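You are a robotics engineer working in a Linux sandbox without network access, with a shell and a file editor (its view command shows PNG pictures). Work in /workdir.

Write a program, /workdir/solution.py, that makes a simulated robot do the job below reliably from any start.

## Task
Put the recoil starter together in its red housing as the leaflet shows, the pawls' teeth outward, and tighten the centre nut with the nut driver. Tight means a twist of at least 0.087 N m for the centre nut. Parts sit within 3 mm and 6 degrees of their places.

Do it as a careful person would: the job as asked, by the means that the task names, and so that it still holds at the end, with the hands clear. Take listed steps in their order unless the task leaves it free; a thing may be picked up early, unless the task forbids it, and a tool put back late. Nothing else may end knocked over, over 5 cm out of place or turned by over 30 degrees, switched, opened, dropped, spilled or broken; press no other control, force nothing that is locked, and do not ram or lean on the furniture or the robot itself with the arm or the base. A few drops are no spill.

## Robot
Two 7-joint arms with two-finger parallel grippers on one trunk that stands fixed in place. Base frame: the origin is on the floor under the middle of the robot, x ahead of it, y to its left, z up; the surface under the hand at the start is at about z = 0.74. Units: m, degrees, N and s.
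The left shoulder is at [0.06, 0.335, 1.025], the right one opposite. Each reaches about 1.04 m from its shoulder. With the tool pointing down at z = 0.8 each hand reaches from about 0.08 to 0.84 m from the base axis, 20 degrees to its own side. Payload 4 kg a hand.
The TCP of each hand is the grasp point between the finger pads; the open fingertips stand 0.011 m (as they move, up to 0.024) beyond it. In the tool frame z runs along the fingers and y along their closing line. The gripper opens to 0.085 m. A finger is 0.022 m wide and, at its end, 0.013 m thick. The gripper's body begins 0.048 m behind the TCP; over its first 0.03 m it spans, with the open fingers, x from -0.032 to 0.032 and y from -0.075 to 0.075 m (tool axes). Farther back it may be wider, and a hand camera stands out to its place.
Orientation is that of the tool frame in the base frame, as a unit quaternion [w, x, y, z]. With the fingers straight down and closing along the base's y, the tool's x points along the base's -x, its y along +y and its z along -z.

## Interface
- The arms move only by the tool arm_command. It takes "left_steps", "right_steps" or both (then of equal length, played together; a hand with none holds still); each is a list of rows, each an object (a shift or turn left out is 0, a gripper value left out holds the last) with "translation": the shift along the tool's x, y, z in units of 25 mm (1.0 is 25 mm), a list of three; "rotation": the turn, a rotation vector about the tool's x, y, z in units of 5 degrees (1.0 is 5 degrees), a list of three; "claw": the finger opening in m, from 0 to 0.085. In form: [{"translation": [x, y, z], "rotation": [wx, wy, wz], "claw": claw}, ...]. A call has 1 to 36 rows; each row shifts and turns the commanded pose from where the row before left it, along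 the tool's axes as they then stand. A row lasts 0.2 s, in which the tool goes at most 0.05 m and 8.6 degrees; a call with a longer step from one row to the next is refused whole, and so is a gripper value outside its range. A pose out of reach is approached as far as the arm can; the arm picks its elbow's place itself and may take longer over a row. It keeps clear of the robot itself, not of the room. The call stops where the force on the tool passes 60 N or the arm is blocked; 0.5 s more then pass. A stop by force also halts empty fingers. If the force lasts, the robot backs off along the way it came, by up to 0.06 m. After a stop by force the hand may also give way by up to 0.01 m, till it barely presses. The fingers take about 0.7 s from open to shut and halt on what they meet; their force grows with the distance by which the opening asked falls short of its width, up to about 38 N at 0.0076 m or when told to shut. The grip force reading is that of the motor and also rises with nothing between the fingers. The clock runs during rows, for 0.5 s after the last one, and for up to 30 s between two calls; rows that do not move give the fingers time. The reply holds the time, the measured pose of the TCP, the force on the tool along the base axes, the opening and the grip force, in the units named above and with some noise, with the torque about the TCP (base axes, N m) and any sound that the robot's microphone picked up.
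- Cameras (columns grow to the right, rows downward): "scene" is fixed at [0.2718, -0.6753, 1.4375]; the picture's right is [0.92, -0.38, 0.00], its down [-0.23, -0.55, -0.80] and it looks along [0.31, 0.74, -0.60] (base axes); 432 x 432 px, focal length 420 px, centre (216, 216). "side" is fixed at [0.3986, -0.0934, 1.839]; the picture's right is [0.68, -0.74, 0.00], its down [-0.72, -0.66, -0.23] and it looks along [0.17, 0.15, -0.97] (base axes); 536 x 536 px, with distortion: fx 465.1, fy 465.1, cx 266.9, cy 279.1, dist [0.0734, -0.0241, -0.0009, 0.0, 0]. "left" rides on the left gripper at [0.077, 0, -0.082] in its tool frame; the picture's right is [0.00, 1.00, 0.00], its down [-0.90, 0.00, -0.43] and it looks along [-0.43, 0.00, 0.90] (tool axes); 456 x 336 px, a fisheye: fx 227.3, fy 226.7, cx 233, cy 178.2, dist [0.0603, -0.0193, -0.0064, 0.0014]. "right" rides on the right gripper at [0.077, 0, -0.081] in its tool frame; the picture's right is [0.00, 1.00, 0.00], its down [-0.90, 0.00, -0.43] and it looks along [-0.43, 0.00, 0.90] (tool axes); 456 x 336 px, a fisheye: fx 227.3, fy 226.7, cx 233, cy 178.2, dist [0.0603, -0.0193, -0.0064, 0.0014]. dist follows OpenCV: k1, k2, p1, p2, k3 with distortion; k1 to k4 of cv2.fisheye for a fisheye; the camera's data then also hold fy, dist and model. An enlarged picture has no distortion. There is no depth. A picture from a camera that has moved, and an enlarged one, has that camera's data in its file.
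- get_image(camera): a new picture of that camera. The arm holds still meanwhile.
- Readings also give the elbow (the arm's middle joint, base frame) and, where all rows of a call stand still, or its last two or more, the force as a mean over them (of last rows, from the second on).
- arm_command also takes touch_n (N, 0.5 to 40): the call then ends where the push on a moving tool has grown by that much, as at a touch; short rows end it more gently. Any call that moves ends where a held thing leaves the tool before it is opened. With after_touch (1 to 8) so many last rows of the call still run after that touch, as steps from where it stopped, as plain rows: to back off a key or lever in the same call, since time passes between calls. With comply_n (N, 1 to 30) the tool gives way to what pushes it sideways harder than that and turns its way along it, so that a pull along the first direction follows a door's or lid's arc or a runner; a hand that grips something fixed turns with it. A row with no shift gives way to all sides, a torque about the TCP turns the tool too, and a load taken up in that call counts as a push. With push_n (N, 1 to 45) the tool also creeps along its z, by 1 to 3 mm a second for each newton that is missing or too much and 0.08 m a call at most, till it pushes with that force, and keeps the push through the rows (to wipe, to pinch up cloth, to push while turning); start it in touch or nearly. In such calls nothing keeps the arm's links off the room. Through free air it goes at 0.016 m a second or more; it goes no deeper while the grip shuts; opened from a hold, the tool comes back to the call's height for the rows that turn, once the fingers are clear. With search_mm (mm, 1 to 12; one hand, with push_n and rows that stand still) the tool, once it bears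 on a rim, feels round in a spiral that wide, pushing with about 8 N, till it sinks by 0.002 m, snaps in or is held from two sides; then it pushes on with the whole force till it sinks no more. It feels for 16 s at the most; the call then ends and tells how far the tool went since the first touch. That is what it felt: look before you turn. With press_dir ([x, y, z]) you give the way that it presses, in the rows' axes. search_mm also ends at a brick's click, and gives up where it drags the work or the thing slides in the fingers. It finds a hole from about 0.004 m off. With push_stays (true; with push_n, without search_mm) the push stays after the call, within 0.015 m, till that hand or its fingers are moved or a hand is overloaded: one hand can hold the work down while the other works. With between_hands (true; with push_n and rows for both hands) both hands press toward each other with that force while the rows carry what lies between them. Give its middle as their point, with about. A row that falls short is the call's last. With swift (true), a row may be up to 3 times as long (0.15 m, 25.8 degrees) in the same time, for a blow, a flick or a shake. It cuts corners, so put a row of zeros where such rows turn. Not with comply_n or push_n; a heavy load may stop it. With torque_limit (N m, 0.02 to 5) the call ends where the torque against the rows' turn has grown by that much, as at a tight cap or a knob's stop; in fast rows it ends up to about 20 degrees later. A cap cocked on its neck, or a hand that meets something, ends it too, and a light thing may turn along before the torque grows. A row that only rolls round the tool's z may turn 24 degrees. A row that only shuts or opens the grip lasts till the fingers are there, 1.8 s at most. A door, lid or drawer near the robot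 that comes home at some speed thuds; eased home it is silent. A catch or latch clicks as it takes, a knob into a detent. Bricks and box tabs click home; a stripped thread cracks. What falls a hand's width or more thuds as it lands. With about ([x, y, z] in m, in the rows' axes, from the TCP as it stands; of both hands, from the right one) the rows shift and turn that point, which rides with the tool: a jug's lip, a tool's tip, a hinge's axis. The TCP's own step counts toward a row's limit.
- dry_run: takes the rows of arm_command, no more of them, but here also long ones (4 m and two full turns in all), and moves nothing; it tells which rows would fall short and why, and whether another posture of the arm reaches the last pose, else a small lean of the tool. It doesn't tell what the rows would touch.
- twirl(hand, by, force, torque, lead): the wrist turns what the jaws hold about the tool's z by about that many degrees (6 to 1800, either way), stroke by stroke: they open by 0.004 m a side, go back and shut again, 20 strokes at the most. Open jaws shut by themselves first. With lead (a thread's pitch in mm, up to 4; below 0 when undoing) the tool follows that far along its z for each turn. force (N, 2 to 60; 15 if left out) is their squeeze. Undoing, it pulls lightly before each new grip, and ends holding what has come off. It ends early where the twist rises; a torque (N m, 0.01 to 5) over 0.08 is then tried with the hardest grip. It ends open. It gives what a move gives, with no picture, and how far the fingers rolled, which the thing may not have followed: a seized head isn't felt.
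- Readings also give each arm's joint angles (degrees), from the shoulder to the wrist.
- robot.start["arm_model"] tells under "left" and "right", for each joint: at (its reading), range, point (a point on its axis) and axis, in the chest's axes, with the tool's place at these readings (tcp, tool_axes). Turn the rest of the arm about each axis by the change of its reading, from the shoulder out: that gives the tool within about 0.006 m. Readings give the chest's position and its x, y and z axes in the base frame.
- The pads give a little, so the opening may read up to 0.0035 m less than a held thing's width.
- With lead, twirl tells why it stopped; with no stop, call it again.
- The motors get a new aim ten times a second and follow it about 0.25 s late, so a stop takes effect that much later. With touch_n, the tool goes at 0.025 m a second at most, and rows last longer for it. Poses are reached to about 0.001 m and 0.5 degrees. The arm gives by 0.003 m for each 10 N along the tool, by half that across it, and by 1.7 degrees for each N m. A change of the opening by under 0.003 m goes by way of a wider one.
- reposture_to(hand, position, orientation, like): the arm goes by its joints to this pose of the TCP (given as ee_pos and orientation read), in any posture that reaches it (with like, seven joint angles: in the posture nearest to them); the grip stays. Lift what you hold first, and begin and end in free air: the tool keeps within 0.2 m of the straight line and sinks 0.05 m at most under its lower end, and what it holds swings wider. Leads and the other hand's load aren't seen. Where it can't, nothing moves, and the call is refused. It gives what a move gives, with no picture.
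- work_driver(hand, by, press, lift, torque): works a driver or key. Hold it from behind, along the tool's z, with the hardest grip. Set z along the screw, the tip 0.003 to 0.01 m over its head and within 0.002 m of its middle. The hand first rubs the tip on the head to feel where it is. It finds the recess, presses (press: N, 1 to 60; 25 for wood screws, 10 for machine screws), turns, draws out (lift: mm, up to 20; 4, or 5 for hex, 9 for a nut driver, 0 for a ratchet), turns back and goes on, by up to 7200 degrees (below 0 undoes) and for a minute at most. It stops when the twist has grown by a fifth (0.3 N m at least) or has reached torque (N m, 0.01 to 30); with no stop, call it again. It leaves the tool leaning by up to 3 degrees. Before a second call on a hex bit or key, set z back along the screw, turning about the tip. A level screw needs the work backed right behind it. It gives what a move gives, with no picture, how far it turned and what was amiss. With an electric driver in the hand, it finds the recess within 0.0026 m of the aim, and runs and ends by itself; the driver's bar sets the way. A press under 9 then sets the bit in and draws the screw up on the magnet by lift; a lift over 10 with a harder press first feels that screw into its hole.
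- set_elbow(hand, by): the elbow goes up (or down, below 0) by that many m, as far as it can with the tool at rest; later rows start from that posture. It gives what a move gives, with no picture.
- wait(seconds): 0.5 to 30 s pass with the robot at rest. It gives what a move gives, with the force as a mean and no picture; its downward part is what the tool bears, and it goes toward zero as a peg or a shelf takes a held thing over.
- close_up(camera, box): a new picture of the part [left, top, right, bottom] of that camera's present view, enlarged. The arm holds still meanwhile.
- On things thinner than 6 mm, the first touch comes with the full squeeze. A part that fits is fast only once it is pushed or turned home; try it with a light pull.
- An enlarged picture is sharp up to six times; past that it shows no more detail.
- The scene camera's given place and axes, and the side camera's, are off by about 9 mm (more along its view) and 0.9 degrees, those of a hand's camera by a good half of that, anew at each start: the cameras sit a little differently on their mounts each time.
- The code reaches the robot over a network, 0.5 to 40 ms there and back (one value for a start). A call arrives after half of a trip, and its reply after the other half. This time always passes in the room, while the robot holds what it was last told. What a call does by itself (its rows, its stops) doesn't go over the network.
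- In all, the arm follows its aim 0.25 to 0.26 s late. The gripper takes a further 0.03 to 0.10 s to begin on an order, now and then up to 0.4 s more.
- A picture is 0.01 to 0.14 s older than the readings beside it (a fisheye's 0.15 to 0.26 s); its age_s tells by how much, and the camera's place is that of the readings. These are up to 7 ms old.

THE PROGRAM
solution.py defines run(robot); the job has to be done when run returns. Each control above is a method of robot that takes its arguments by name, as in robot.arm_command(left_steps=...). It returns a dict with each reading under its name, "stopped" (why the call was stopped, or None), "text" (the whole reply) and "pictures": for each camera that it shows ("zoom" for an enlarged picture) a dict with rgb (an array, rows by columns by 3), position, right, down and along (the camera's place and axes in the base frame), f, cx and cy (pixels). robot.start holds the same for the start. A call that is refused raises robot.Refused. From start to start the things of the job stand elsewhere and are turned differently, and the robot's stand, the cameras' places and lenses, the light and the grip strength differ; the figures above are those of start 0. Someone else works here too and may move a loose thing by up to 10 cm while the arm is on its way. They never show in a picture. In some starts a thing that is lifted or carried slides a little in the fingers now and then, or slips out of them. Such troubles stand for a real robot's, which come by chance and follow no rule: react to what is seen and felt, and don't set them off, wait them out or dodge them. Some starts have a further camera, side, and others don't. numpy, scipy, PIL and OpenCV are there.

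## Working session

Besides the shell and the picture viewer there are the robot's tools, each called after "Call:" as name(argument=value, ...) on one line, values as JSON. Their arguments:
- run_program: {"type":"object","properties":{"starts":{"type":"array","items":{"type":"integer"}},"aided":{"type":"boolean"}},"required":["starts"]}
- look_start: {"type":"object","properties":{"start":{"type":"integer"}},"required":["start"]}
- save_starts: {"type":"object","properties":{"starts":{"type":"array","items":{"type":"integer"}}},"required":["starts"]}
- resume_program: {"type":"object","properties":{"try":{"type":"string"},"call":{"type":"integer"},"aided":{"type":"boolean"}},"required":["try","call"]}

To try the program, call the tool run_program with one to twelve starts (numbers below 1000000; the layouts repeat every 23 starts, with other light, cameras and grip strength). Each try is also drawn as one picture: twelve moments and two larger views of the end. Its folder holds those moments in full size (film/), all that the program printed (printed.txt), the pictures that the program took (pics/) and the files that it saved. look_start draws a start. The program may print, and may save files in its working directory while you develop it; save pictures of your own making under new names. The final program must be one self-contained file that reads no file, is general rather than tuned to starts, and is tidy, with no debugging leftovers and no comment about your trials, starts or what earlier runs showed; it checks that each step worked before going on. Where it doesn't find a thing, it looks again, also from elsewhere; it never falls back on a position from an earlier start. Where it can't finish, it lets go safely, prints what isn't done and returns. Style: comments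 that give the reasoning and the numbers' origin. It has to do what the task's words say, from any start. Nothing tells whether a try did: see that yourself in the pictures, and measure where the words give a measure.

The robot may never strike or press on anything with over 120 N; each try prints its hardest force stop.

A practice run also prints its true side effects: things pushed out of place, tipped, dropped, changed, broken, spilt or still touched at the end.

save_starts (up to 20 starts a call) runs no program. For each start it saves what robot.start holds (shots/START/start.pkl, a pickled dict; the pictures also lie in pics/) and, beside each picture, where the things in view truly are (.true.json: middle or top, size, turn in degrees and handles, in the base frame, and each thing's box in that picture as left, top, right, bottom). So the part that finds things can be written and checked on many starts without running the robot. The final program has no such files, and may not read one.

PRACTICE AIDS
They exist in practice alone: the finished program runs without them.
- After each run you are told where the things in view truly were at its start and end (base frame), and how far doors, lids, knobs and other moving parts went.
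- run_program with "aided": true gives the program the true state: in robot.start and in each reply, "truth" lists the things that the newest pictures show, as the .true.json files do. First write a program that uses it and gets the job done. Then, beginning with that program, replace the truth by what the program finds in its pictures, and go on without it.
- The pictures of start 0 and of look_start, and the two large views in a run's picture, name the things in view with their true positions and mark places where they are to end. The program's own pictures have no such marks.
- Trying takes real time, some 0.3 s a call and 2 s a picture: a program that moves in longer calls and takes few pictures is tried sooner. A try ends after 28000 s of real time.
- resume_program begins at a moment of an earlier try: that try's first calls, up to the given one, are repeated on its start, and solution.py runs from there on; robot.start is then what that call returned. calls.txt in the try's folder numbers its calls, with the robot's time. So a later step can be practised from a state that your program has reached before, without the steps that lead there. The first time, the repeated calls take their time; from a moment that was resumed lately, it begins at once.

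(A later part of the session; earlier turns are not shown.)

```bash
cd /workdir; for s in 76 50; do echo "== $s"; grep -v "^\s*$" runs/068_start$s/log.txt | awk -F'[][ ]' '($2>=125)' | grep -v "stop arm\|ribs\|confirm\|coils" | cut -c1-175 | awk '!/inspect (pawl|spring cassette) 0\.[0-3]/ && !/leaning\? 0\.[0-3]/' | head -90; done
```

```text
== 76
[129 282] insert spring cassette [0. 0.] 14.6 14.0 [-1.1 -2.7 -0.7] [0.86 0.73]
[135 288] seat spring cassette 0.93 [ 0.45  0.13 -0.29] 0.5 -0.1 [0.0, 0.0] [([0.555, 0.15, 0.762], -40.0, 0)]
[139 294] seat spring cassette 0.92 [ 0.29  0.1  -0.33] 0.5 -0.0 [0.0, 0.0, 0.0, 0.0] [([0.555, 0.15, 0.762], -40.0, 0)]
[139 294] DENIED
[139 294] !! Trying again, as the spring cassette is not in its seat.
[145 301]   leaning? 0.62 0.82 16 [0.557, 0.15, 0.7596]
[181 361]   leaning? 0.64 0.89 15 [0.5561, 0.1501, 0.7607]
[225 464] inspect friction spring 0.85 [0.6977, 0.1401, 0.7463] 0 0 [([0.697, 0.14, 0.746], -20.0, 0)] 
[261 506] inspect spring cassette 0.94 [0.5556, 0.15, 0.7612] 0 1 [([0.555, 0.15, 0.762], -40.0, 0)] 
[261 506] stock 
[261 506] !! Trying again, as the spring cassette was not where it was thought to be.
[267 512] seat spring cassette 0.93 [ 0.41  0.11 -0.05] 0.4 -0.8 [0.0, 0.0] [([0.555, 0.15, 0.762], -40.0, 0)]
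[271 517] seat spring cassette 0.92 [ 0.25  0.11 -0.03] 0.3 -0.5 [0.0, 0.0, 0.0, 0.0] [([0.555, 0.15, 0.762], -40.0, 0)]
[271 517] CHECKPOINT 12 cpu 212
[275 524] inspect blue washer 0.95 [0.5792, -0.0384, 0.7667] 0 0 [([0.579, -0.039, 0.766], -92.0, 0)] 
[277 528] hover blue washer 0.95 [-0.33 -0.02 -0.  ]
[281 532] grip blue washer [ 0.06 -0.16  0.52] 0.1
[283 535] inhand blue washer 0.84 [-0.26  0.38  0.39] [-0.11 -0.28  0.  ] [0.554, 0.1488, 0.846] [([0.554, 0.149, 0.846], -81.0, 0)]
[289 543] insert blue washer [0. 0.] 1.9 1.4 [ 0.2  0.1 -0.3] [-0.48  0.84]
[295 549] seat blue washer 0.92 [-0.07  0.9  -0.53] 0.9 0.2 [0.29, 0.3] [([0.555, 0.151, 0.77], -80.0, 0)]
[299 555] seat blue washer 0.91 [-0.23  0.97 -0.48] 1.8 -0.7 [0.29, 0.3, 0.29, 0.21] [([0.555, 0.151, 0.77], -80.0, 0)]
[299 555] DENIED
[299 555] !! Trying again, as the blue washer is not in its seat.
[305 562] inspect blue washer 0.93 [0.5547, 0.1507, 0.7702] 0 1 [([0.555, 0.151, 0.77], -80.0, 0)] 
[309 566] seat blue washer 0.92 [-0.15  0.68 -0.58] 0.4 -0.1 [0.29, 0.3] [([0.555, 0.151, 0.77], -80.0, 0)]
[313 572] seat blue washer 0.9 [-0.32  0.72 -0.35] 0.4 0.2 [0.29, 0.3, 0.3, 0.21] [([0.555, 0.151, 0.77], -80.0, 0)]
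[313 572] CHECKPOINT 11 cpu 215
[317 578] inspect rope reel 0.87 [0.5441, 0.4324, 0.7552] 0 0 [([0.544, 0.432, 0.755], 143.0, 0)] 
[319 589] hover rope reel 0.84 [ 0.35  0.05 -0.01]
[323 594] grip rope reel [-0.91 -0.45  0.57] 0.4
[325 598] inhand rope reel 0.84 [0.09 0.34 0.4 ] [ 0.01 -0.13 -0.17] [0.5562, 0.1488, 0.858] [([0.557, 0.149, 0.858], 92.0, 0)]
[331 606] insert rope reel [0. 0.] -0.6 0.0 [-0.1  1.6 -1.3] [-0.94  0.72]
[337 614] seat rope reel 0.91 [-0.63  0.37  0.12] 0.3 -0.1 [0.0, 0.0] [([0.554, 0.15, 0.788], 92.0, 0)]
[341 620] seat rope reel 0.88 [-0.59  0.29  0.01] 0.2 -0.1 [0.0, 0.0, 0.0, 0.0] [([0.554, 0.15, 0.788], 92.0, 0)]
[341 620] DENIED
[341 620] !! Trying again, as the rope reel is not in its seat.
[347 628] inspect rope reel 0.91 [0.554, 0.1505, 0.7883] 0 0 [([0.554, 0.15, 0.788], 92.0, 0)] 
[351 642] seat rope reel 0.9 [-0.79  0.49 -0.01] 0.3 -0.1 [0.0, 0.0] [([0.554, 0.15, 0.788], 92.0, 0)]
[355 648] seat rope reel 0.88 [-0.73  0.35 -0.  ] 0.2 -0.1 [0.0, 0.0, 0.0, 0.0] [([0.554, 0.15, 0.788], 92.0, 0)]
[355 648] CHECKPOINT 10 cpu 234
[360 657] inspect pawl 0.9 [0.739, -0.2191, 0.7477] 0 0 [([0.739, -0.219, 0.747], -64.0, 0), ([0.456, 0.23, 0.759], -171.0, 0)] 
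[362 662] hover pawl 0.91 [ 0.38 -0.25  0.  ]
[367 667] grip pawl [ 0.51 -0.37 -0.12] 0.2
[369 672] inhand pawl 0.86 [0.28 0.03 1.2 ] [ 0.05 -1.96  0.4 ] [0.557, 0.117, 0.8172] [([0.557, 0.118, 0.817], -89.0, 0), ([0.456, 0.23, 0.759], -171.0, 0)]
[373 675] insert pawl [0. 0.] 4.1 0.0 [ 1.  -0.8  0.5] [-0.72  0.27]
[376 678] insert pawl [0. 0.] 0.6 0.0 [ 0.  -0.5  0.8] [ 1.27 -0.03]
[383 689] seat pawl 0.87 [0.5599, 0.6888, 0.7659] 1.7 -0.3 [0.3, 0.3] [([0.556, 0.119, 0.805], -88.0, 0), ([0.456, 0.23, 0.759], -171.0, 0)]
[387 695] seat pawl 0.86 [0.77 0.43 0.19] 2.7 -0.3 [0.3, 0.3, 0.3, 0.3] [([0.556, 0.119, 0.805], -88.0, 0), ([0.456, 0.23, 0.759], -171.0, 0)]
[387 695] DENIED
[387 695] !! Trying again, as the pawl is not in its seat.
[393 702] inspect pawl 0.82 [0.4556, 0.2304, 0.7597] 0 0 [([0.556, 0.119, 0.805], -88.0, 0), ([0.456, 0.23, 0.759], -171.0, 0)] 
[397 709]   leaning? 0.88 0.88 2 [0.5558, 0.1193, 0.8061]
[432 775] inspect guide plate 0.93 [0.7141, -0.1805, 0.7463] 0 0 [([0.714, -0.181, 0.746], -14.0, 0)] 
[436 787] inspect steel washer 0.96 [0.5771, -0.0984, 0.7652] 0 0 [([0.577, -0.099, 0.765], -92.0, 0)] 
[441 824]   leaning? 0.88 0.88 3 [0.5555, 0.1192, 0.8059]
[451 902]   leaning? 0.52 0.53 30 [0.6432, 0.0639, 0.7491]
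[451 902] inspect pawl 0.52 [0.6293, 0.0642, 0.7803] 5 1 [([0.556, 0.119, 0.805], -88.0, 0), ([0.456, 0.23, 0.759], -171.0, 0)] 
[455 938]   leaning? 0.45 0.48 17 [0.643, 0.0465, 0.7557]
[455 938] inspect pawl 0.45 [0.6402, 0.0687, 0.7563] 5 0 [([0.556, 0.119, 0.805], -88.0, 0), ([0.456, 0.23, 0.759], -171.0, 0)] 
[463 987]   leaning? 0.45 0.56 25 [0.576, 0.0781, 0.7804]
[463 987] inspect pawl 0.56 [0.576, 0.0781, 0.7804] 5 25 [([0.556, 0.119, 0.805], -88.0, 0), ([0.456, 0.23, 0.759], -171.0, 0)] 
[493 1215] inspect centre nut 0.75 [0.7218, 0.0022, 0.7426] 0 0 [([0.722, 0.002, 0.742], -177.0, 0)] 
[529 1258]   leaning? 0.89 0.89 2 [0.5561, 0.1192, 0.8052]
[537 1303]   leaning? 0.4 0.59 25 [0.5766, 0.0783, 0.7794]
[537 1303] inspect pawl 0.59 [0.5766, 0.0783, 0.7794] 5 25 [([0.556, 0.119, 0.805], -88.0, 0), ([0.456, 0.23, 0.759], -171.0, 0)] 
[545 1374]   leaning? 0.62 0.6 27 [0.6457, 0.0695, 0.7419]
[545 1374] inspect pawl 0.62 [0.6399, 0.0707, 0.7563] 5 0 [([0.556, 0.119, 0.805], -88.0, 0), ([0.456, 0.23, 0.759], -171.0, 0)] 
[545 1374] stock 
[545 1374] !! Trying again, as the pawl was not where it was thought to be.
[551 1411] inspect pawl 0.78 [0.456, 0.2304, 0.7597] 0 0 [([0.556, 0.119, 0.805], -88.0, 0), ([0.456, 0.23, 0.759], -171.0, 0)] 
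[553 1416] hover pawl 0.84 [-0.41  0.02 -0.  ]
[557 1420] grip pawl [-0.41 -0.31  0.39] 0.3
[559 1425] inhand pawl 0.78 [0.16 0.21 0.15] [0.12 2.8  1.23] [0.5543, 0.1195, 0.8202] [([0.556, 0.118, 0.805], -88.0, 1), ([0.554, 0.12, 0.82], -88.0, 1)]
[561 1427] insert pawl [0. 0.] 14.2 0.0 [ 0.4 -0.6  1.7] [ 0.5  -0.24]
[564 1430] insert pawl [0. 0.] 14.4 0.0 [-0.6 -1.2  1.7] [ 0.09 -1.63]
[568 1434] insert pawl [0.9 0. ] 14.6 0.0 [0.  0.2 2.6] [ 3.09 -0.1 ]
[571 1437] insert pawl [0.  0.9] 14.7 0.0 [0.1 0.2 2.5] [ 0.86 -0.08]
[574 1439] insert pawl [-0.9  0. ] 14.7 0.0 [-1.1 -0.9  2.6] [ 0.09 -0.9 ]
[577 1442] insert pawl [-0.  -0.9] 14.7 0.0 [ 1.3 -0.7  1.6] [ 0.16 -1.35]
[580 1445] insert pawl [1.8 0. ] 14.7 0.0 [-0.5 -0.7  2.9] [ 2.83 -1.22]
[583 1448] insert pawl [1.27 1.27] 14.6 0.0 [-0.7  0.6  1.9] [ 2.27 -0.58]
[586 1451] insert pawl [0.  1.8] 14.5 0.0 [0.1 0.  1.9] [ 0.06 -0.06]
[589 1454] insert pawl [-1.27  1.27] 14.8 0.0 [0.1 0.  1.1] [-1.35  0.54]
[592 1456] insert pawl [-1.8  0. ] 14.7 0.0 [ 0.  -0.8  1.9] [-0.43 -1.17]
[596 1460] insert pawl [-1.27 -1.27] 14.6 0.0 [-0.7 -0.3  1.7] [-0.2  -2.49]
[599 1463] insert pawl [-0.  -1.8] 14.4 0.0 [0.4, -0.5, 1.1] [ 0.9  -2.93]
[602 1466] insert pawl [ 1.27 -1.27] 14.4 0.0 [0.5 0.7 2.3] [ 1.26 -1.96]
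[602 1466] !! Trying again, as the pawl does not go in.
[640 1496] CAPPED
== 50
[126 286] inhand spring cassette 0.76 [-0.02  0.17  1.47] [0.16 1.39 0.11] [0.5581, 0.1497, 0.8515] [([0.558, 0.15, 0.853], -143.0, 0)]
[132 294] insert spring cassette [0. 0.] 14.2 14.0 [0.7 2.2 0.6] [-0.   -0.41]
[138 300] seat spring cassette 0.93 [ 0.17 -0.17 -0.12] 0.7 -0.5 [0.0, 0.0] [([0.555, 0.15, 0.762], -140.0, 0)]
[142 306] seat spring cassette 0.91 [-0.05 -0.12  0.07] 0.3 -0.3 [0.0, 0.0, 0.0, 0.0] [([0.555, 0.15, 0.762], -140.0, 0)]
[142 306] DENIED
[142 306] !! Trying again, as the spring cassette is not in its seat.
[148 313]   leaning? 0.66 0.78 12 [0.5579, 0.1491, 0.7557]
[184 372] inspect spring cassette 0.95 [0.5553, 0.1494, 0.761] 0 2 [([0.555, 0.15, 0.762], -140.0, 0)] 
[188 401] inspect pawl 0.86 [0.4522, -0.0093, 0.7472] 0 0 [([0.786, -0.053, 0.744], 112.0, 90), ([0.452, -0.009, 0.747], -1.0, 0)] 
[188 401] stock 
[188 401] !! Trying again, as the spring cassette was not where it was thought to be.
[194 437] seat spring cassette 0.91 [-0.06 -0.    0.27] 0.2 -0.1 [0.0, 0.0] [([0.555, 0.15, 0.762], -140.0, 0)]
[198 443] seat spring cassette 0.9 [-0.18  0.    0.15] 0.2 0.8 [0.0, 0.0, 0.0, 0.0] [([0.555, 0.15, 0.762], -140.0, 0)]
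[198 443] CHECKPOINT 12 cpu 200
[203 452] inspect blue washer 0.94 [0.6222, -0.075, 0.7662] 0 0 [([0.622, -0.075, 0.766], -86.0, 0)] 
[205 455] hover blue washer 0.95 [ 0.04  0.01 -0.  ]
[210 460] grip blue washer [0.55 0.73 0.28] 0.3
[212 464] inhand blue washer 0.85 [-0.32 -0.25  0.23] [-0.04 -0.    0.05] [0.5549, 0.15, 0.8481] [([0.555, 0.15, 0.849], -67.0, 0)]
[218 471] insert blue washer [0. 0.] 2.7 1.4 [ 1.2 -0.1  0. ] [-0.69 -0.48]
[225 484] seat blue washer 0.92 [-0.65 -0.17 -0.25] 2.0 -0.2 [0.28, 0.3] [([0.554, 0.15, 0.77], -67.0, 0)]
[229 489] seat blue washer 0.91 [-0.84 -0.07 -0.04] 2.0 -0.0 [0.28, 0.3, 0.3, 0.21] [([0.554, 0.15, 0.77], -67.0, 0)]
[229 489] DENIED
[229 489] !! Trying again, as the blue washer is not in its seat.
[235 497] inspect blue washer 0.92 [0.5545, 0.1495, 0.769] 0 2 [([0.554, 0.15, 0.77], -67.0, 0)] 
[239 501] seat blue washer 0.92 [-0.47 -0.31 -0.05] 1.9 -0.6 [0.28, 0.29] [([0.554, 0.15, 0.77], -67.0, 0)]
[243 506] seat blue washer 0.91 [-0.65 -0.2   0.16] 1.9 -0.2 [0.28, 0.28, 0.3, 0.21] [([0.554, 0.15, 0.77], -67.0, 0)]
[243 506] CHECKPOINT 11 cpu 203
[247 512] inspect rope reel 0.87 [0.5047, 0.4092, 0.7547] 0 0 [([0.505, 0.409, 0.755], -175.0, 0)] 
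[249 524] hover rope reel 0.84 [-0.09  0.01 -0.  ]
[254 530] grip rope reel [ 0.61  0.6  -0.17] 0.7
[256 534] inhand rope reel 0.8 [0.22 0.21 0.27] [-0.13  0.11 -0.34] [0.5559, 0.1473, 0.858] [([0.556, 0.148, 0.858], 93.0, 0)]
[262 542] insert rope reel [0. 0.] 0.4 0.0 [-0.6 -1.1 -0.5] [0.51 0.3 ]
[268 549] seat rope reel 0.89 [0.17 0.35 0.52] 0.4 -0.0 [0.0, 0.0] [([0.556, 0.15, 0.788], 92.0, 0)]
[272 555] seat rope reel 0.86 [0.33 0.3  0.47] 0.2 0.1 [0.0, 0.0, 0.0, 0.0] [([0.556, 0.15, 0.788], 92.0, 0)]
[272 555] DENIED
[272 555] !! Trying again, as the rope reel is not in its seat.
[278 562] inspect rope reel 0.88 [0.5551, 0.1501, 0.7884] 0 1 [([0.556, 0.15, 0.788], 92.0, 0)] 
[282 575] seat rope reel 0.89 [0.26 0.28 0.58] 0.5 -0.0 [0.0, 0.0] [([0.556, 0.15, 0.788], 92.0, 0)]
[286 581] seat rope reel 0.86 [0.33 0.19 0.4 ] 0.3 -0.0 [0.0, 0.0, 0.0, 0.0] [([0.556, 0.15, 0.788], 92.0, 0)]
[286 581] CHECKPOINT 10 cpu 221
[288 585] hover pawl 0.92 [ 0.11  0.33 -0.  ]
[292 590] grip pawl [-1.08 -0.13  0.25] 0.2
[294 595] inhand pawl 0.84 [-0.19  0.16  0.77] [ 0.19  0.32 -0.07] [0.5547, 0.1817, 0.8177] [([0.786, -0.053, 0.744], 112.0, 90), ([0.555, 0.181, 0.819], 91.0, 0)]
[298 598] insert pawl [0. 0.] 0.3 0.0 [-0.3  0.3 -0.2] [-0.25 -0.14]
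[304 606] seat pawl 0.75 [ 0.06 -1.23  0.02] 2.4 -0.7 [0.3, 0.3] [([0.786, -0.053, 0.744], 112.0, 90), ([0.554, 0.181, 0.805], 91.0, 0)]
[308 612] seat pawl 0.77 [-0.16 -1.2   0.51] 2.5 -0.5 [0.3, 0.3, 0.3, 0.3] [([0.786, -0.053, 0.744], 112.0, 90), ([0.554, 0.181, 0.805], 91.0, 0)]
[308 612] DENIED
[308 612] !! Trying again, as the pawl is not in its seat.
[315 625] inspect pawl 0.78 [0.7858, -0.0535, 0.7438] 5 0 [([0.786, -0.053, 0.744], 112.0, 90), ([0.554, 0.181, 0.805], 91.0, 0)] 
[320 637]   leaning? 0.76 0.79 2 [0.5548, 0.1814, 0.8043]
[355 712] inspect guide plate 0.87 [0.7359, -0.091, 0.7458] 0 0 [([0.736, -0.091, 0.746], -168.0, 0)] 
[359 724] inspect steel washer 0.96 [0.6261, -0.1348, 0.7647] 0 0 [([0.626, -0.135, 0.765], -86.0, 0)] 
[364 762]   leaning? 0.76 0.76 4 [0.5543, 0.1808, 0.8046]
[368 797]   leaning? 0.49 0.47 32 [0.4585, 0.2169, 0.7845]
[382 862]   leaning? 0.49 0.45 24 [0.6472, 0.0744, 0.7416]
[382 862] inspect pawl 0.49 [0.6286, 0.0648, 0.7831] 5 2 [([0.786, -0.053, 0.744], 112.0, 90), ([0.554, 0.181, 0.805], 91.0, 0)] 
[386 898]   leaning? 0.51 0.48 27 [0.6408, 0.067, 0.7575]
[390 933]   leaning? 0.44 0.43 24 [0.5802, 0.0781, 0.7865]
[390 933] inspect pawl 0.44 [0.5728, 0.078, 0.8035] 1 14 [([0.786, -0.053, 0.744], 112.0, 90), ([0.554, 0.181, 0.805], 91.0, 0)] 
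[402 1038]   leaning? 0.49 0.51 13 [0.5142, 0.084, 0.7884]
[402 1038] inspect pawl 0.49 [0.5233, 0.0803, 0.7676] 1 1 [([0.786, -0.053, 0.744], 112.0, 90), ([0.554, 0.181, 0.805], 91.0, 0)] 
[414 1143]   leaning? 0.68 0.41 41 [0.4609, 0.0637, 0.8041]
[419 1183] inspect friction spring 0.86 [0.7005, -0.1135, 0.7458] 0 0 [([0.701, -0.113, 0.747], -68.0, 6)] 
[423 1194] inspect centre nut 0.76 [0.4238, -0.1942, 0.7421] 0 0 [([0.424, -0.194, 0.742], 167.0, 0)] 
[458 1235]   leaning? 0.76 0.79 2 [0.5547, 0.1813, 0.8045]
[462 1269]   leaning? 0.43 0.61 26 [0.4772, 0.1692, 0.7789]
[462 1269] inspect pawl 0.61 [0.4772, 0.1692, 0.7789] 1 26 [([0.786, -0.053, 0.744], 112.0, 90), ([0.554, 0.181, 0.805], 91.0, 0)] 
[462 1269] stock 
[462 1269] !! Trying again, as the pawl was not where it was thought to be.
[469 1311] inspect pawl 0.78 [0.7856, -0.053, 0.7438] 5 0 [([0.786, -0.053, 0.744], 112.0, 90), ([0.554, 0.181, 0.805], 91.0, 0)] 
[469 1311] relocate pawl False right [0.5622, -0.098, 0.7641]
[471 1316] hover pawl 0.87 [-0.19  0.1  -0.  ]
[476 1322] grip pawl [ 0.25 -0.37 -0.8 ] -0.1
[478 1325] inhand pawl 0.86 [-0.18 -0.13 -0.65] [-0.13 -1.07 -0.85] [0.5596, -0.0891, 0.7741] [([0.559, -0.089, 0.775], 165.0, 90), ([0.554, 0.181, 0.805], 91.0, 0)]
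[484 1331] !! Trying again, as the fingers find no room round the pawl.
[486 1339] !! Trying again, as the fingers find no room round the pawl.
[488 1346] !! Trying again, as the fingers find no room round the pawl.
[521 1374] CAPPED
```

```bash
cd /workdir; ls; wc -l src/*.py; ls runs | tail -15
```

```text
build.py
dev
final.py
final_v1.py
final_v2.py
mont.py
pics
runs
shots
solution.py
src
src_bak_1
src_bak_2
src_bak_3
src_bak_4
src_bak_5
src_bak_6
src_bak_7
src_bak_8
src_bak_9
start0
v
   107 src/a_head.py
   299 src/b_shapes.py
   290 src/c_view.py
   253 src/d_hand.py
   239 src/e_bench.py
   200 src/f_plan.py
   593 src/g_job.py
   390 src/h_driver.py
  2371 total
064_start21
065_start37
065_start46
065_start50
065_start56
066_start50
066_start70
066_start71
066_start72
066_start74
066_start75
066_start76
066_start77
068_start50
068_start76
```

```bash
cd /workdir; cat src/g_job.py
```

```text
# --------------------------------------------------------------------------------------- moving and finding

# The agreement that confirms a part. Less is asked of the small ones, whose edges run together in a picture.
CONFIRMED = {NUT: 0.48, PAWL: 0.6, SPRING: 0.58}
CONFIRMED_OTHERWISE = 0.62


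class Workshop:
    """Both hands at the bench: getting about, and finding and measuring things."""

    def __init__(self, robot):
        self.link = Link(robot)
        self.hands = [Hand(self.link, 'right'), Hand(self.link, 'left')]       # the one over the table comes first
        self.bench = None
        self.wide_views, self.tiles = [], []

    # ---- getting about

    def parking(self, hand):
        point = np.array([0.42, hand.sign * 0.5, 1.05])
        return frame(hand.orientation(point, 40), point)

    def at_height(self, hand, tool, height):
        """A pose raised or lowered till the lowest point of the hand and its load is at a height above the table."""
        points = box_corners(gripper_boxes(0.02))
        if hand.grip:
            points = np.vstack([points, hand.grip.load])
        return shifted(tool, Z * (self.bench.table + height - apply(tool, points)[:, 2].min()))

    def raised(self, hand, tool):
        """A pose lifted, if need be, till the hand and its load clear everything on the table."""
        return max(tool, self.at_height(hand, tool, TRAVEL_HEIGHT), key=lambda T: T[2, 3]) if self.bench else tool

    def low_way(self, hand, tool):
        """Poses that carry a part to above a place, as low as is safe: from higher up it could bounce off the table."""
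        load = hand.grip.load
        boxes = np.vstack([gripper_boxes(hand.grip.width), np.c_[load.min(0), load.max(0)].ravel()])
        skins = np.vstack([thing.skin() for thing in self.bench.things])

        def least_height(T):
            near = skins[np.linalg.norm((skins - T[:3, 3])[:, :2], axis=1) < 0.25]
            for height in np.arange(CARRY_HEIGHT, TRAVEL_HEIGHT, 0.01):
                if box_distance(apply(inv(self.at_height(hand, T, height)), near), boxes).min(initial=1) > ROW_SHIFT / 2:
                    return height
            return TRAVEL_HEIGHT

        poses = [hand.aim, *hand.path(hand.aim, tool)]
        heights = [least_height(T) for T in poses]
        # The arm cuts corners, so it climbs a row early and sinks a row late.
        return [self.at_height(hand, T, max(heights[max(i - 1, 0):i + 2])) for i, T in enumerate(poses)]

    def park(self, hand):
        hand.move(self.raised(hand, hand.aim), self.parking(hand))

    def straighten(self, hand):
        """Brings an arm back into its usual posture. It starts high up, as the tool may sink by 5 cm on the way."""
        above = self.raised(hand, hand.aim)
        retreat = 0.025 * (Z - hand.outward(above[:3, 3]))
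        hand.follow(hand.path(hand.aim, above) + [shifted(above, k * retreat) for k in (1, 2, 3)])
        hand.unwind(self.parking(hand))

    def travel(self, hand, tool, **options):
        """Up, across and down to a pose, once the other hand is out of the way."""
        if hand is not self.hands[0]:
            self.park(self.hands[0])
            self.hands.reverse()
        if hand.is_flipped and not hand.grip:
            log('flipped', hand.joints)
            self.straighten(hand)
        way = self.low_way(hand, tool) if hand.grip else [self.raised(hand, hand.aim), self.raised(hand, tool)]
        hand.move(*way, tool, **options)

    def hand_for(self, point):
        if flat_distance(self.hands[0].shoulder, point) < 0.66:
            return self.hands[0]
        return min(self.hands, key=lambda hand: flat_distance(hand.shoulder, point))

    def go_and_look(self, hand, point, radius, distance, roll, **manner):
        tool = hand.viewpoint(point, distance, roll, **manner)
        if tool is None:
            raise Trouble('a place is out of the cameras\' reach')
        self.travel(hand, tool, opening=0.085, still=STILL_ROWS, within=25 * MM)
        return hand.look(point, radius)

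    # ---- the housing and the cameras

    def find_housing(self):
        """Roughly the middle of the housing's floor: that of the largest red patch."""
        floor = 0.74 + SLOT_HEIGHT
        for x, y in ((0.55, 0.05), (0.55, -0.2), (0.55, 0.3), (0.7, 0.05)):
            point = np.array([x, y, floor])
            view = self.go_and_look(self.hand_for(point), point, None, 0.4, 40)
            red = cv2.morphologyEx(is_red(view.rgb).astype(np.uint8), cv2.MORPH_CLOSE, np.ones((5, 5), np.uint8))
            for blob in blobs(red)[:1]:
                middle = view.on_level(pixels(blob), floor + 10 * MM).mean(0)
                if blob.sum() / view.scale(middle) ** 2 > 0.008:        # of its 0.021 square metres
                    return middle - 10 * MM * Z
        raise Trouble('the housing is not in sight')

    def calibrate(self):
        middle, sightings = self.find_housing(), []
        for hand in list(self.hands):
            seen = 0
            # Rolling and leaning the hand fixes the camera's place; views to either side fix its turn about the view.
            for roll, lean, distance, aside in ((20, 0, 0.26, -16), (20, 0, 0.26, 16), (110, 25, 0.25, 0),
                                                (200, 0, 0.25, 16), (200, 0, 0.25, -16), (110, 0, 0.3, 0),
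                                                (60, 20, 0.26, 0), (160, 20, 0.26, 0), (20, 20, 0.3, 0), (70, 0, 0.24, 0)):
                view = self.go_and_look(hand, middle, 0.085, distance, roll, lean=lean, slant=20, aside=aside)
                slots = slot_pixels(view, middle)
                if slots:
                    sightings.append((hand, view, *slots))
                    middle, seen = slots[2], seen + 1
                if seen == 6:
                    break
            else:
                raise Trouble(f'the {hand.side} camera does not show the housing\'s slots')
        middle, slot_heading, miss = calibrate(sightings)
        if miss > 0.8:
            raise Trouble('the cameras do not agree on the housing')
        views = [view for _, view, *_ in sightings]
        poses = [level(middle - SLOT_HEIGHT * Z, slot_heading - 10 + 20 * k) for k in range(18)]
        self.bench = Bench(max(poses, key=lambda T: agreement(HOUSING, T, views, tolerance=0.8 * MM)))

    # ---- the loose things

    def photograph(self, middle, lean):
        """Adds the views from one station: a wide one, and three enlarged tiles from front to back."""
        hand = next(hand for hand in self.hands if (hand.side == 'left') == (middle[1] > 0))
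        roll = 90 - hand.sign * heading(hand.outward(middle))       # the picture's long side then lies along x
        view = self.go_and_look(hand, middle, None, 0.4, roll, slant=10, lean=lean)
        fingertip = apply(hand.pose, (11 * MM, 0.0425, tip_length(0.085)))
        view.rgb, view.radius = view.rgb[:int(view.project(fingertip)[1]) - 4], 0.3       # the fingers are cut off
        self.wide_views.append(view)
        for ahead in (-0.175, 0, 0.175):
            self.tiles.append(hand.look(middle + ahead * X, 0.105))
            self.tiles[-1].radius = 0.115

    def survey(self, lean):
        """Photographs the whole table anew, strip by strip."""
        self.wide_views, self.tiles = [], []
        for y in self.hands[0].sign * np.linspace(0.45, -0.45, 6):
            self.photograph(self.bench.on_post(0) + (0.04, y, 0), lean)

    def close_pair(self, point, radius, roll, distance=0.24):
        hand = self.hand_for(point)
        return [self.go_and_look(hand, point, radius, distance, roll, aside=aside) for aside in (-14, 14)]

    def inspect(self, shape, guess, reach, lost):
        """Measures a part near a guess and enters it on the bench. None if it is not there."""
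        needed = CONFIRMED.get(shape, CONFIRMED_OTHERWISE)
        for roll in (15, 110):
            views = self.close_pair(guess, shape.radius + reach, roll)
            score, thing = self.bench.identify(shape, views, guess, reach, lost)
            log('inspect', shape.name, round(score, 2), thing.centre, shape.rests.index(thing.rest), round(thing.tilt), seen(self, shape), keep_look(self, shape, views, guess, reach, lost))
            if score > needed:
                thing.measured = True
                self.bench.things.append(thing)
                return thing
            if score < 0.7 * needed:        # else glare or a wall may have spoilt this side's view
                break
        return None

    def inspect_driver(self, driver):
        """Measures the driver near where it is thought to lie and enters it on the bench. None if it is not there."""
        guess, yaw, table = driver.centre, heading(driver.pose[:3, 2]), self.bench.table
        views = self.close_pair(guess, DRIVER.radius + 20 * MM, 15, distance=0.3)
        pose = refine(DRIVER, lying_driver(guess, yaw, table), views, 20 * MM, 16)
        score = agreement(DRIVER, pose, views)
        log('inspect driver', round(score, 2), DRIVER.centre(pose), heading(pose[:3, 2]), seen(self, DRIVER))
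        if 0.15 < score < 0.6:      # one end may lie on something, which views from across it show best
            hand = self.hand_for(guess)
            roll = (hand.sign * (yaw - heading(hand.outward(guess))) - 15) % 180 + 15
            views = self.close_pair(guess, DRIVER.radius + 30 * MM, roll, distance=0.3)
            poses = [lying_driver(guess, yaw + a, table, pitch) for a in range(-12, 13, 3) for pitch in range(-40, 41, 5)]
            other_score, other = max(locate(DRIVER, poses, views, 30 * MM, 2.5 * MM, 5), key=lambda result: result[0])
            log('  leaning?', round(other_score, 2), DRIVER.centre(other), other[:3, 2], keep_look(self, DRIVER, views, guess, yaw, True))
            if other_score > score + 0.04:
                score, pose = other_score, other
        if score < 0.45:
            return None
        driver.pose, driver.measured = pose, True
        self.bench.things.append(driver)
        return driver

    def pick_out(self, shape, former, lost):
        """Finds one more thing of a shape in the latest survey, and enters it on the bench."""
        bench, measured = self.bench, [old for old in former if old.shape is shape and old.measured]
        for thing in bench.sightings(shape, self.wide_views if shape.radius > 0.025 else self.tiles, 10, lost):
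            if shape is DRIVER and lost:
                thing = self.inspect_driver(thing)
            elif shape in (HOLDER, DRIVER):     # too large for one close view, but plain enough in the tiles
                thing = bench.confirm(thing, self.tiles)
            elif same := [old for old in measured if flat_distance(old.centre, thing.centre) < 4 * MM]:
                thing = Thing(shape, same[0].pose)
                bench.things.append(thing)
            else:
                thing = self.inspect(shape, thing.centre, (20 if lost else 12) * MM, lost)
            if thing:
                return thing
        return None

    def take_stock(self, lost=None, leans=(0, 15)):
        """Finds all that is not yet fitted. What is missing is sought again with the cameras leaning."""
        bench = self.bench
        former, bench.things = bench.things, [thing for thing in bench.things if thing is bench.housing or thing.seated]
        # The large things go first, as their edges and holes look like the small ones.
        missing = [HOLDER, REEL, PLATE, CASSETTE, DRIVER, BLUE_WASHER, STEEL_WASHER, PAWL, PAWL, SPRING, NUT]
        for thing in bench.things[1:]:
            missing.remove(thing.shape)
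        for lean in leans:
            if missing:
                self.survey(lean)
                keep_survey(self)
                bench.add_leaflet(self.wide_views)
                missing = [shape for shape in missing
                           if not self.pick_out(shape, former, shape is lost or lean != leans[0])]
        log('stock', stock_report(self))
        return True

    def loose(self, shape):
        return [thing for thing in self.bench.things if thing.shape is shape and not thing.seated]

    def find(self, shape):
        """A loose thing of this shape, measured."""
        for leans in ((0, 15), (25, 8)):
            if not self.loose(shape):
                self.take_stock(shape, leans)
        if not self.loose(shape):
            raise GiveUp(f'the {shape.name} is nowhere to be seen')
        return self.measure(self.loose(shape)[0])

    def measure(self, thing):
        """The thing, seen from close by. If it has gone, others may have been moved too, so all is surveyed anew."""
        if thing.measured:
            return thing
        self.bench.things.remove(thing)
        shape = thing.shape
        found = self.inspect_driver(thing) if shape is DRIVER else self.inspect(shape, thing.centre, 25 * MM, True)
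        if not found:
            self.take_stock(shape)
            raise Trouble(f'the {shape.name} was not where it was thought to be')
        return found


# ------------------------------------------------------------------------------------------------ assembly

# The leaflet's order, with the height of each part's underside above the table (mm).
STACK = [(CASSETTE, 16), (BLUE_WASHER, 28), (REEL, 33), (PAWL, 57), (PAWL, 57), (SPRING, 63), (PLATE, 75),
         (STEEL_WASHER, 87)]
# Where a part is tried next if it catches. The closest fit, the pawl's, leaves 0.9 mm to each side.
FEELING = np.vstack([np.zeros((2, 2)), regular(0.9, 4), regular(1.8, 8)]) * MM
THREAD, NUT_DEPTH = 1 * MM, 7 * MM      # the pitch of M6, and how far down the stud the nut meets the washer
FINGER_TIGHT = 0.04                     # N m, under half of the final twist: the tightening is left to the driver
REEL_PLAY = 1.0                         # degrees that the hand turns before the reel follows
SQUEEZE = 11 * MM       # asking for this much less than a part's width gives the full grip, with 3 mm to spare


class Assembly(Workshop):
    """Picking, moving and fitting the parts."""

    def seated(self, shape):
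        return [thing for thing in self.bench.things if thing.shape is shape and thing.seated]

    def seats(self, shape, height):
        """The poses in which a part may end."""
        if shape is PAWL:
            reel = self.seated(REEL)[0]
            pockets = [reel.pose @ level((0, 0, 0), yaw) @ level((POCKET_X * MM, 0, REEL.height - POCKET_DEPTH * MM))
                       for yaw in (0, 180)]
            return [T for T in pockets if all(flat_distance(T[:3, 3], pawl.centre) > 0.02 for pawl in self.seated(PAWL))]
        # The reel's block lies along the board; it is set a little ahead, as the nut will drag it round.
        yaws = (92, 272) if shape is REEL else range(0, 360, 10)
        return [self.bench.housing.pose @ level(Z * height * MM, yaw) for yaw in yaws]

    # ---- one part in one hand

    def descend(self, hand, point, heights, shape):
        """Lowers the open fingers round a part in steps, each of which corrects the backlash of the one before."""
< truncated lines 279-333 >
...e.centre(expected)), -slide * MM * Z)
                  for slide in (0, 2.5, -2.5, 5, 7.5) for a in (0, 12, -12)]
        score, pose = best_fit(shape, starts, [view], 0.65, slack, 1.5 * MM, blockers, axes)
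        change = inv(hand.pose) @ pose
        log('inhand', shape.name, round(score, 2), (shape.centre(change) - shape.centre(grip.hold)) * 1000,
            rotvec(change[:3, :3] @ grip.hold[:3, :3].T), shape.centre(pose), seen(self, shape))
        if score < 0.3:
            raise Trouble(f'the {shape.name} has shifted in the fingers')
        grip.hold = change
        hand.move(above @ inv(grip.hold))

    def height_left(self, grip):
        """How far the held part still is above its goal."""
        return (grip.hand.pose @ grip.hold)[2, 3] - grip.goal[2, 3]

    def lower(self, grip, height, touch, aside=(0, 0)):
        """Takes the held part to some height over its goal. Tells whether it touched on the way."""
        hand = grip.hand
        return hand.nudge(grip.goal[:3, 3] + (*aside, height) - (hand.pose @ grip.hold)[:3, 3], touch)

    def let_go(self, hand):
        """Opens the fingers a little and draws the hand straight up. The part is entered where it was left."""
        grip, hand.grip = hand.grip, None
        grip.thing.pose = hand.pose @ grip.hold
        self.bench.things.append(grip.thing)
        hand.set_opening(grip.width + 2 * RELEASE_PLAY)
        hand.move(self.raised(hand, shifted(hand.aim, 20 * MM * Z)))

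    def set_down(self, grip):
        if not self.lower(grip, grip.drop, touch=3):
            self.lower(grip, grip.drop - MM, touch=3)
        grip.hand.nudge(0.5 * MM * Z)
        self.let_go(grip.hand)

    def relocate(self, thing, flip):
        """Sets a part down on a free spot, turned onto its next side or not. Tells whether it could."""
        grip = plan_move(self.bench, self.hands, thing, flip)
        if grip is None:
            return False
        log('relocate', thing.shape.name, flip, grip.hand.side, grip.goal[:3, 3])
        self.pick(grip)
        self.bring(grip, 15 * MM)
        self.set_down(grip)
        return True

    def drag(self, thing):
        """Slides a hemmed-in part clear under the shut fingertips, which grip it better than the floor does."""
        plan = plan_drag(self.bench, self.hands, thing)
        if plan is None:
            raise Trouble(f'the fingers find no room round the {thing.shape.name}')
        hand, tool, shift = plan
        log('drag', thing.shape.name, hand.side, shift * 1e3, (tool[:3, 3] - thing.centre) * 1e3, hand.roll(tool))
        self.travel(hand, shifted(tool, 40 * MM * Z), opening=0, still=STILL_ROWS)
        thing.measured = False
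        self.descend(hand, tool[:3, 3], [15 * MM, 4 * MM], thing.shape)
        start = hand.pose
        hand.follow([shifted(start, s * shift) for s in (0, 0, 0, 0, *np.linspace(0, 1, 14))], push_n=3)
        log('  dragged', (hand.pose[:3, 3] - tool[:3, 3]) * 1e3, hand.force)
        thing.pose = shifted(thing.pose, 0.7 * shift)       # it may have lagged behind
        hand.nudge(10 * MM * Z)

    def insert(self, grip):
        """Lowers the held part over the stud and the post, or into its pocket. Where it catches, it feels round."""
        shape, seat = grip.thing.shape, grip.goal[2, 3]
        if shape is PAWL:
            mouths = [POCKET_DEPTH * MM]
        else:
            mouths = [self.bench.on_post(top)[2] - seat for top in (STUD_TOP, POST_TOP)]
        self.bring(grip, mouths[0] + 8 * MM)
        # Each step corrects the backlash that the one before has shown.
        heights = [mouth + above * MM for mouth in mouths for above in (4, 1.5) if mouth + above * MM > grip.drop]
        threaded = min(mouth for mouth in mouths if mouth >= 0) - 3 * MM       # from here on it can slide home alone
        for i, aside in enumerate(FEELING):
            for height in [*heights, grip.drop]:
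                if self.lower(grip, height, 6, aside):
                    break
            left = self.height_left(grip)
            log('insert', shape.name, aside * 1e3, round(left * 1000, 1), round(grip.drop * 1000, 1), grip.hand.force,
                (grip.hand.pose @ grip.hold)[:2, 3] * 1000 - grip.goal[:2, 3] * 1000)
            if left < grip.drop + 2.5 * MM or i >= 2 and left < threaded:
                return
            heights = [left + 2.5 * MM, left + 1.5 * MM] + [height for height in heights if height < left - 3 * MM]
        raise Trouble(f'the {shape.name} does not go in')

    def check_seat(self, thing, goal):
        """Looks at a part in its seat from two sides, and from two more if these leave a doubt."""
        shape, views = thing.shape, []
        blockers = [(other.shape, other.pose) for other in self.bench.near(goal[:3, 3], 0.02, thing)]
        # The washers and the spring are too small to show their tilt well, and the next part presses them flat.
        most_tilt = 10 if shape in (BLUE_WASHER, SPRING, STEEL_WASHER) else 5
        for roll in (15, 110):
            views += self.close_pair(shape.centre(goal), shape.radius + 8 * MM, roll)
            pose = fit(shape, goal, views, [1.5 * MM, 1.5 * MM, 3 * MM, 3, 3, 5], 2 * MM, blockers)
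            score = agreement(shape, pose, views, blockers)
            miss, tilt = pose[:3, 3] - goal[:3, 3], angle(pose[:3, 2], Z)
            log('seat', shape.name, round(score, 2), miss * 1000, round(tilt, 1), round(heading(pose[:3, 0]) - heading(goal[:3, 0]), 1), [round(standout(shape, pose, v), 2) for v in views], seen(self, shape))
            if shape is BLUE_WASHER and max(standout(shape, pose, view) for view in views) < 0.08:
                continue        # the cassette's rings look just like its edges, so its colour has to show too
            # An empty seat's edges give a lower score. Sideways, the play of a pawl and of the reel add up.
            if score > 0.55 and (np.abs(miss) < (3 * MM, 3 * MM, 2.5 * MM)).all() and tilt < most_tilt:
                thing.seated, thing.pose = True, level([*pose[:2, 3], goal[2, 3]], heading(pose[:3, 0]))
                return True
        return False

    # ---- the nut

    def twirl(self, hand, turns, **options):
        """Turns the nut down with the fingers. Returns the turns made, and why they ended early or None."""
        reply = self.link.call('twirl', hand=hand.side, by=360 * turns, force=10, lead=THREAD / MM, **options)
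        log('twirl', round(turns, 2), tail(reply), (hand.pose[:3, 3] - self.bench.on_post(STUD_TOP)) * 1e3, hand.joints, hand.opening)
        hand.aim = hand.pose
        return reply.get('fingers rolled', 0) / 360, reply['stopped']

    def look_at_nut(self, nut):
        """Measures how the nut is turned, and (to about 0.7 mm) how far down the stud it is."""
        top = self.bench.on_post(STUD_TOP)
        views = self.close_pair(top - 2 * MM * Z, 14 * MM, 15)
        starts = [level(top - depth * MM * Z, yaw) for depth in (8, 6.5, 5, 3.5, 2) for yaw in range(0, 60, 15)]
        score, pose = best_fit(NUT, starts, views, 1, [0.5 * MM, 0.5 * MM, MM, 0.03, 0.03, 10])
        log('nut', round(score, 2), (pose[:3, 3] - top) * 1e3, heading(pose[:3, 0]), seen(self, NUT))
        nut.seated = score > 0.45
        if not nut.seated:
            raise Trouble('the nut is not on the stud')
        nut.pose = level([*top[:2], pose[2, 3]], heading(pose[:3, 0]))
        return top[2] - pose[2, 3]

    def start_nut(self, grip):
        """Starts the held nut on the stud's thread. The fingers keep hold till a light pull shows that it has caught."""
        hand = grip.hand
        for aside in FEELING[1:7]:
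            self.lower(grip, -4 * MM, 2, aside)
            hand.follow([hand.pose @ frame(turn(Z, a)) for a in range(0, 121, 15)], push_n=3)
            log('nut start', self.height_left(grip) * 1e3, hand.force, hand.joints[6])
            height = self.height_left(grip)
            # Of the pull, 3 N only take off the push. A loose nut rises by most of the way.
            caught = hand.nudge(5 * MM * Z, touch=7, shift=MM) or self.height_left(grip) < height + MM
            log('  pull', caught, self.height_left(grip) * 1e3, hand.force)
            if caught:
                break
            hand.move(turned(hand.aim, turn(Z, 120), grip.goal[:3, 3]))
        else:
            raise Trouble('the nut does not catch the thread')
        hand.follow([hand.pose] * 3, push_n=1)
        self.twirl(hand, 1.7)
        self.let_go(hand)
        hand.ease_wrist()
        grip.thing.seated = True

    def run_nut_down(self):
        """Takes the started nut by its flats and turns it on. Tells whether it is then finger-tight."""
        if not self.seated(NUT):
            return self.advance(NUT, STUD_TOP)
        nut = self.seated(NUT)[0]
        turns = max((NUT_DEPTH - self.look_at_nut(nut)) / THREAD + 1.6, 0.5)      # the stack gives by nearly a turn
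        hand = self.hand_for(nut.centre)
        point = nut.pose[:3, 3] + (tip_length(0.01) + 0.3 * MM) * Z
        tools = [frame(nut.pose[:3, :3] @ turn(Z, 60 * k) @ DOWN, point) for k in range(6)]
        self.travel(hand, shifted(min(tools, key=lambda T: abs(hand.roll(T) - 170)), 12 * MM * Z), opening=0.02)
        self.descend(hand, point, [5 * MM, 2 * MM], NUT)
        snug = False
        while turns > 0.1 and not snug:
            made, stopped = self.twirl(hand, min(turns, 2), torque=FINGER_TIGHT)
            if stopped and 'twist' not in stopped:      # the wrist may have run out of room, which a fresh grip mends
                hand.set_opening(0.02)
                break
            turns, snug = turns - max(made, 0.2), stopped and made < 0.1        # a stop counts once it repeats
            point = point - made * THREAD * Z
            if hand.pose[2, 3] > point[2] + 0.8 * MM:       # the fingers tend to creep up the nut
                hand.nudge(point - hand.pose[:3, 3], touch=2)
        hand.nudge(20 * MM * Z, shift=ROW_SHIFT)
        hand.ease_wrist()
        return self.look_at_nut(nut) > NUT_DEPTH - 0.7 * MM and snug

    # ---- the reel

    def true_up_reel(self, offset, tolerance):
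        """Tells whether the reel stands at an offset from its place. If not, it is turned there by its block."""
        reel = self.seated(REEL)[0]
        views = self.close_pair(reel.centre, 0.075, 15)
        blockers = [(other.shape, other.pose) for other in self.bench.near(reel.centre, 0, reel)]
        reel.pose = refine(REEL, reel.pose, views, 3 * MM, 14, blockers)
        error = wrap(heading(reel.pose[:3, 0]) - heading(self.bench.housing.pose[:3, 1]) - offset, 180)
        log('reel', round(agreement(REEL, reel.pose, views, blockers), 2), round(error + offset, 1), seen(self, REEL))
        if abs(error) < tolerance:
            return True
        # The pads take the last 11 mm of the block, which leaves them 3 mm clear of the guide plate.
        hand, width = self.hand_for(reel.centre), REEL.pinches[0].width
        tools = [reel.pose @ level(Z * (18 * MM + tip_length(width)), yaw) @ frame(DOWN, X * side * 39.5 * MM)
                 for yaw in (0, 180) for side in (1, -1)]
        tool = min(filter(hand.reaches, tools), key=lambda T: abs(hand.roll(T) - 100))
        self.travel(hand, shifted(tool, 30 * MM * Z), opening=width + 10 * MM)
        self.descend(hand, tool[:3, 3], [15 * MM, 4 * MM], REEL)
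        hand.set_opening(width - 4 * MM)
        arc = np.linspace(0, -error - math.copysign(REEL_PLAY, error), 2 + int(abs(error) / 2))[1:]
        hand.move(*(turned(hand.aim, turn(Z, a), self.bench.on_post(0)) for a in arc), touch=12)
        hand.set_opening(width + 10 * MM)
        return False

    # ---- the order of work

    def in_the_way(self, part):
        """Loose things that lie in the housing or on a part."""
        return [thing for thing in self.bench.things if thing.shape.pinches and not thing.seated and thing is not part
                and (flat_distance(thing.centre, self.bench.on_post(0)) < 0.08
                     or self.bench.support(thing.centre, thing)[1] is part)]

    def advance(self, shape, height):
        """Takes the next step toward fitting a part: clears the way, stands it upright, or fits it."""
        part, seats = self.find(shape), self.seats(shape, height)
        homes = [seat for seat in seats if np.linalg.norm(shape.centre(seat) - part.centre) < 4 * MM]
        if homes and shape is not NUT and part.rest.onto is None and self.check_seat(part, homes[0]):
            return      # it had caught on the way down, and has since slid home
        for thing in self.in_the_way(part)[:1] or ([part] if part.rest.onto is not None or part.tilt > LEANING else []):
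            thing = self.measure(thing)
            if not (thing.rest.onto is not None and self.relocate(thing, True) or self.relocate(thing, False)):
                self.drag(thing)
            return
        grip = plan_fitting(self.bench, self.hands, part, seats)
        if grip is None:
            if not self.relocate(part, False):
                self.drag(part)
            return
        self.pick(grip)
        self.insert(grip)
        if shape is NUT:
            self.start_nut(grip)
        else:
            self.let_go(grip.hand)
            if not self.check_seat(part, grip.goal):
                raise Trouble(f'the {shape.name} is not in its seat')

    def fit_part(self, shape, height, count):
        """Works toward having count parts of a shape in their seats, and tells whether they are."""
        if len(self.seated(shape)) < count:
            self.advance(shape, height)
        return len(self.seated(shape)) >= count

    def put_aside(self, grip):
        """Gets rid of a held part after a failure, on the nearest free spot."""
        hand, shape = grip.hand, grip.thing.shape
        hand.move(self.raised(hand, shifted(hand.aim, 5 * MM * Z)))
        grip.drop = 0
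        if not choose_spot(self.bench, [hand], grip, self.bench.free_spots(grip.thing), 0, np.arange(0, 20, 2) * MM):
            raise GiveUp(f'there is no place to put the {shape.name} down')
        self.travel(hand, shifted(grip.goal, 20 * MM * Z) @ inv(grip.hold))
        self.set_down(grip)

    def note_loss(self, grip):
        """Enters a part that has left the fingers under the place where it did, unless it fell into its seat."""
        hand, thing = grip.hand, grip.thing
        hand.grip, pose = None, hand.pose @ grip.hold
        hand.move(self.raised(hand, shifted(hand.aim, 5 * MM * Z)))
        centre = thing.shape.centre(pose)
        thing.pose = thing.shape.resting(pose[:3, :3], centre, self.bench.support(centre)[0])
        self.bench.things.append(thing)
        if grip.fitting and flat_distance(pose[:3, 3], grip.goal[:3, 3]) < 15 * MM:
            if thing.shape is NUT:
                thing.seated = True         # the next look at the stud settles it
            else:
                self.check_seat(thing, grip.goal)
```

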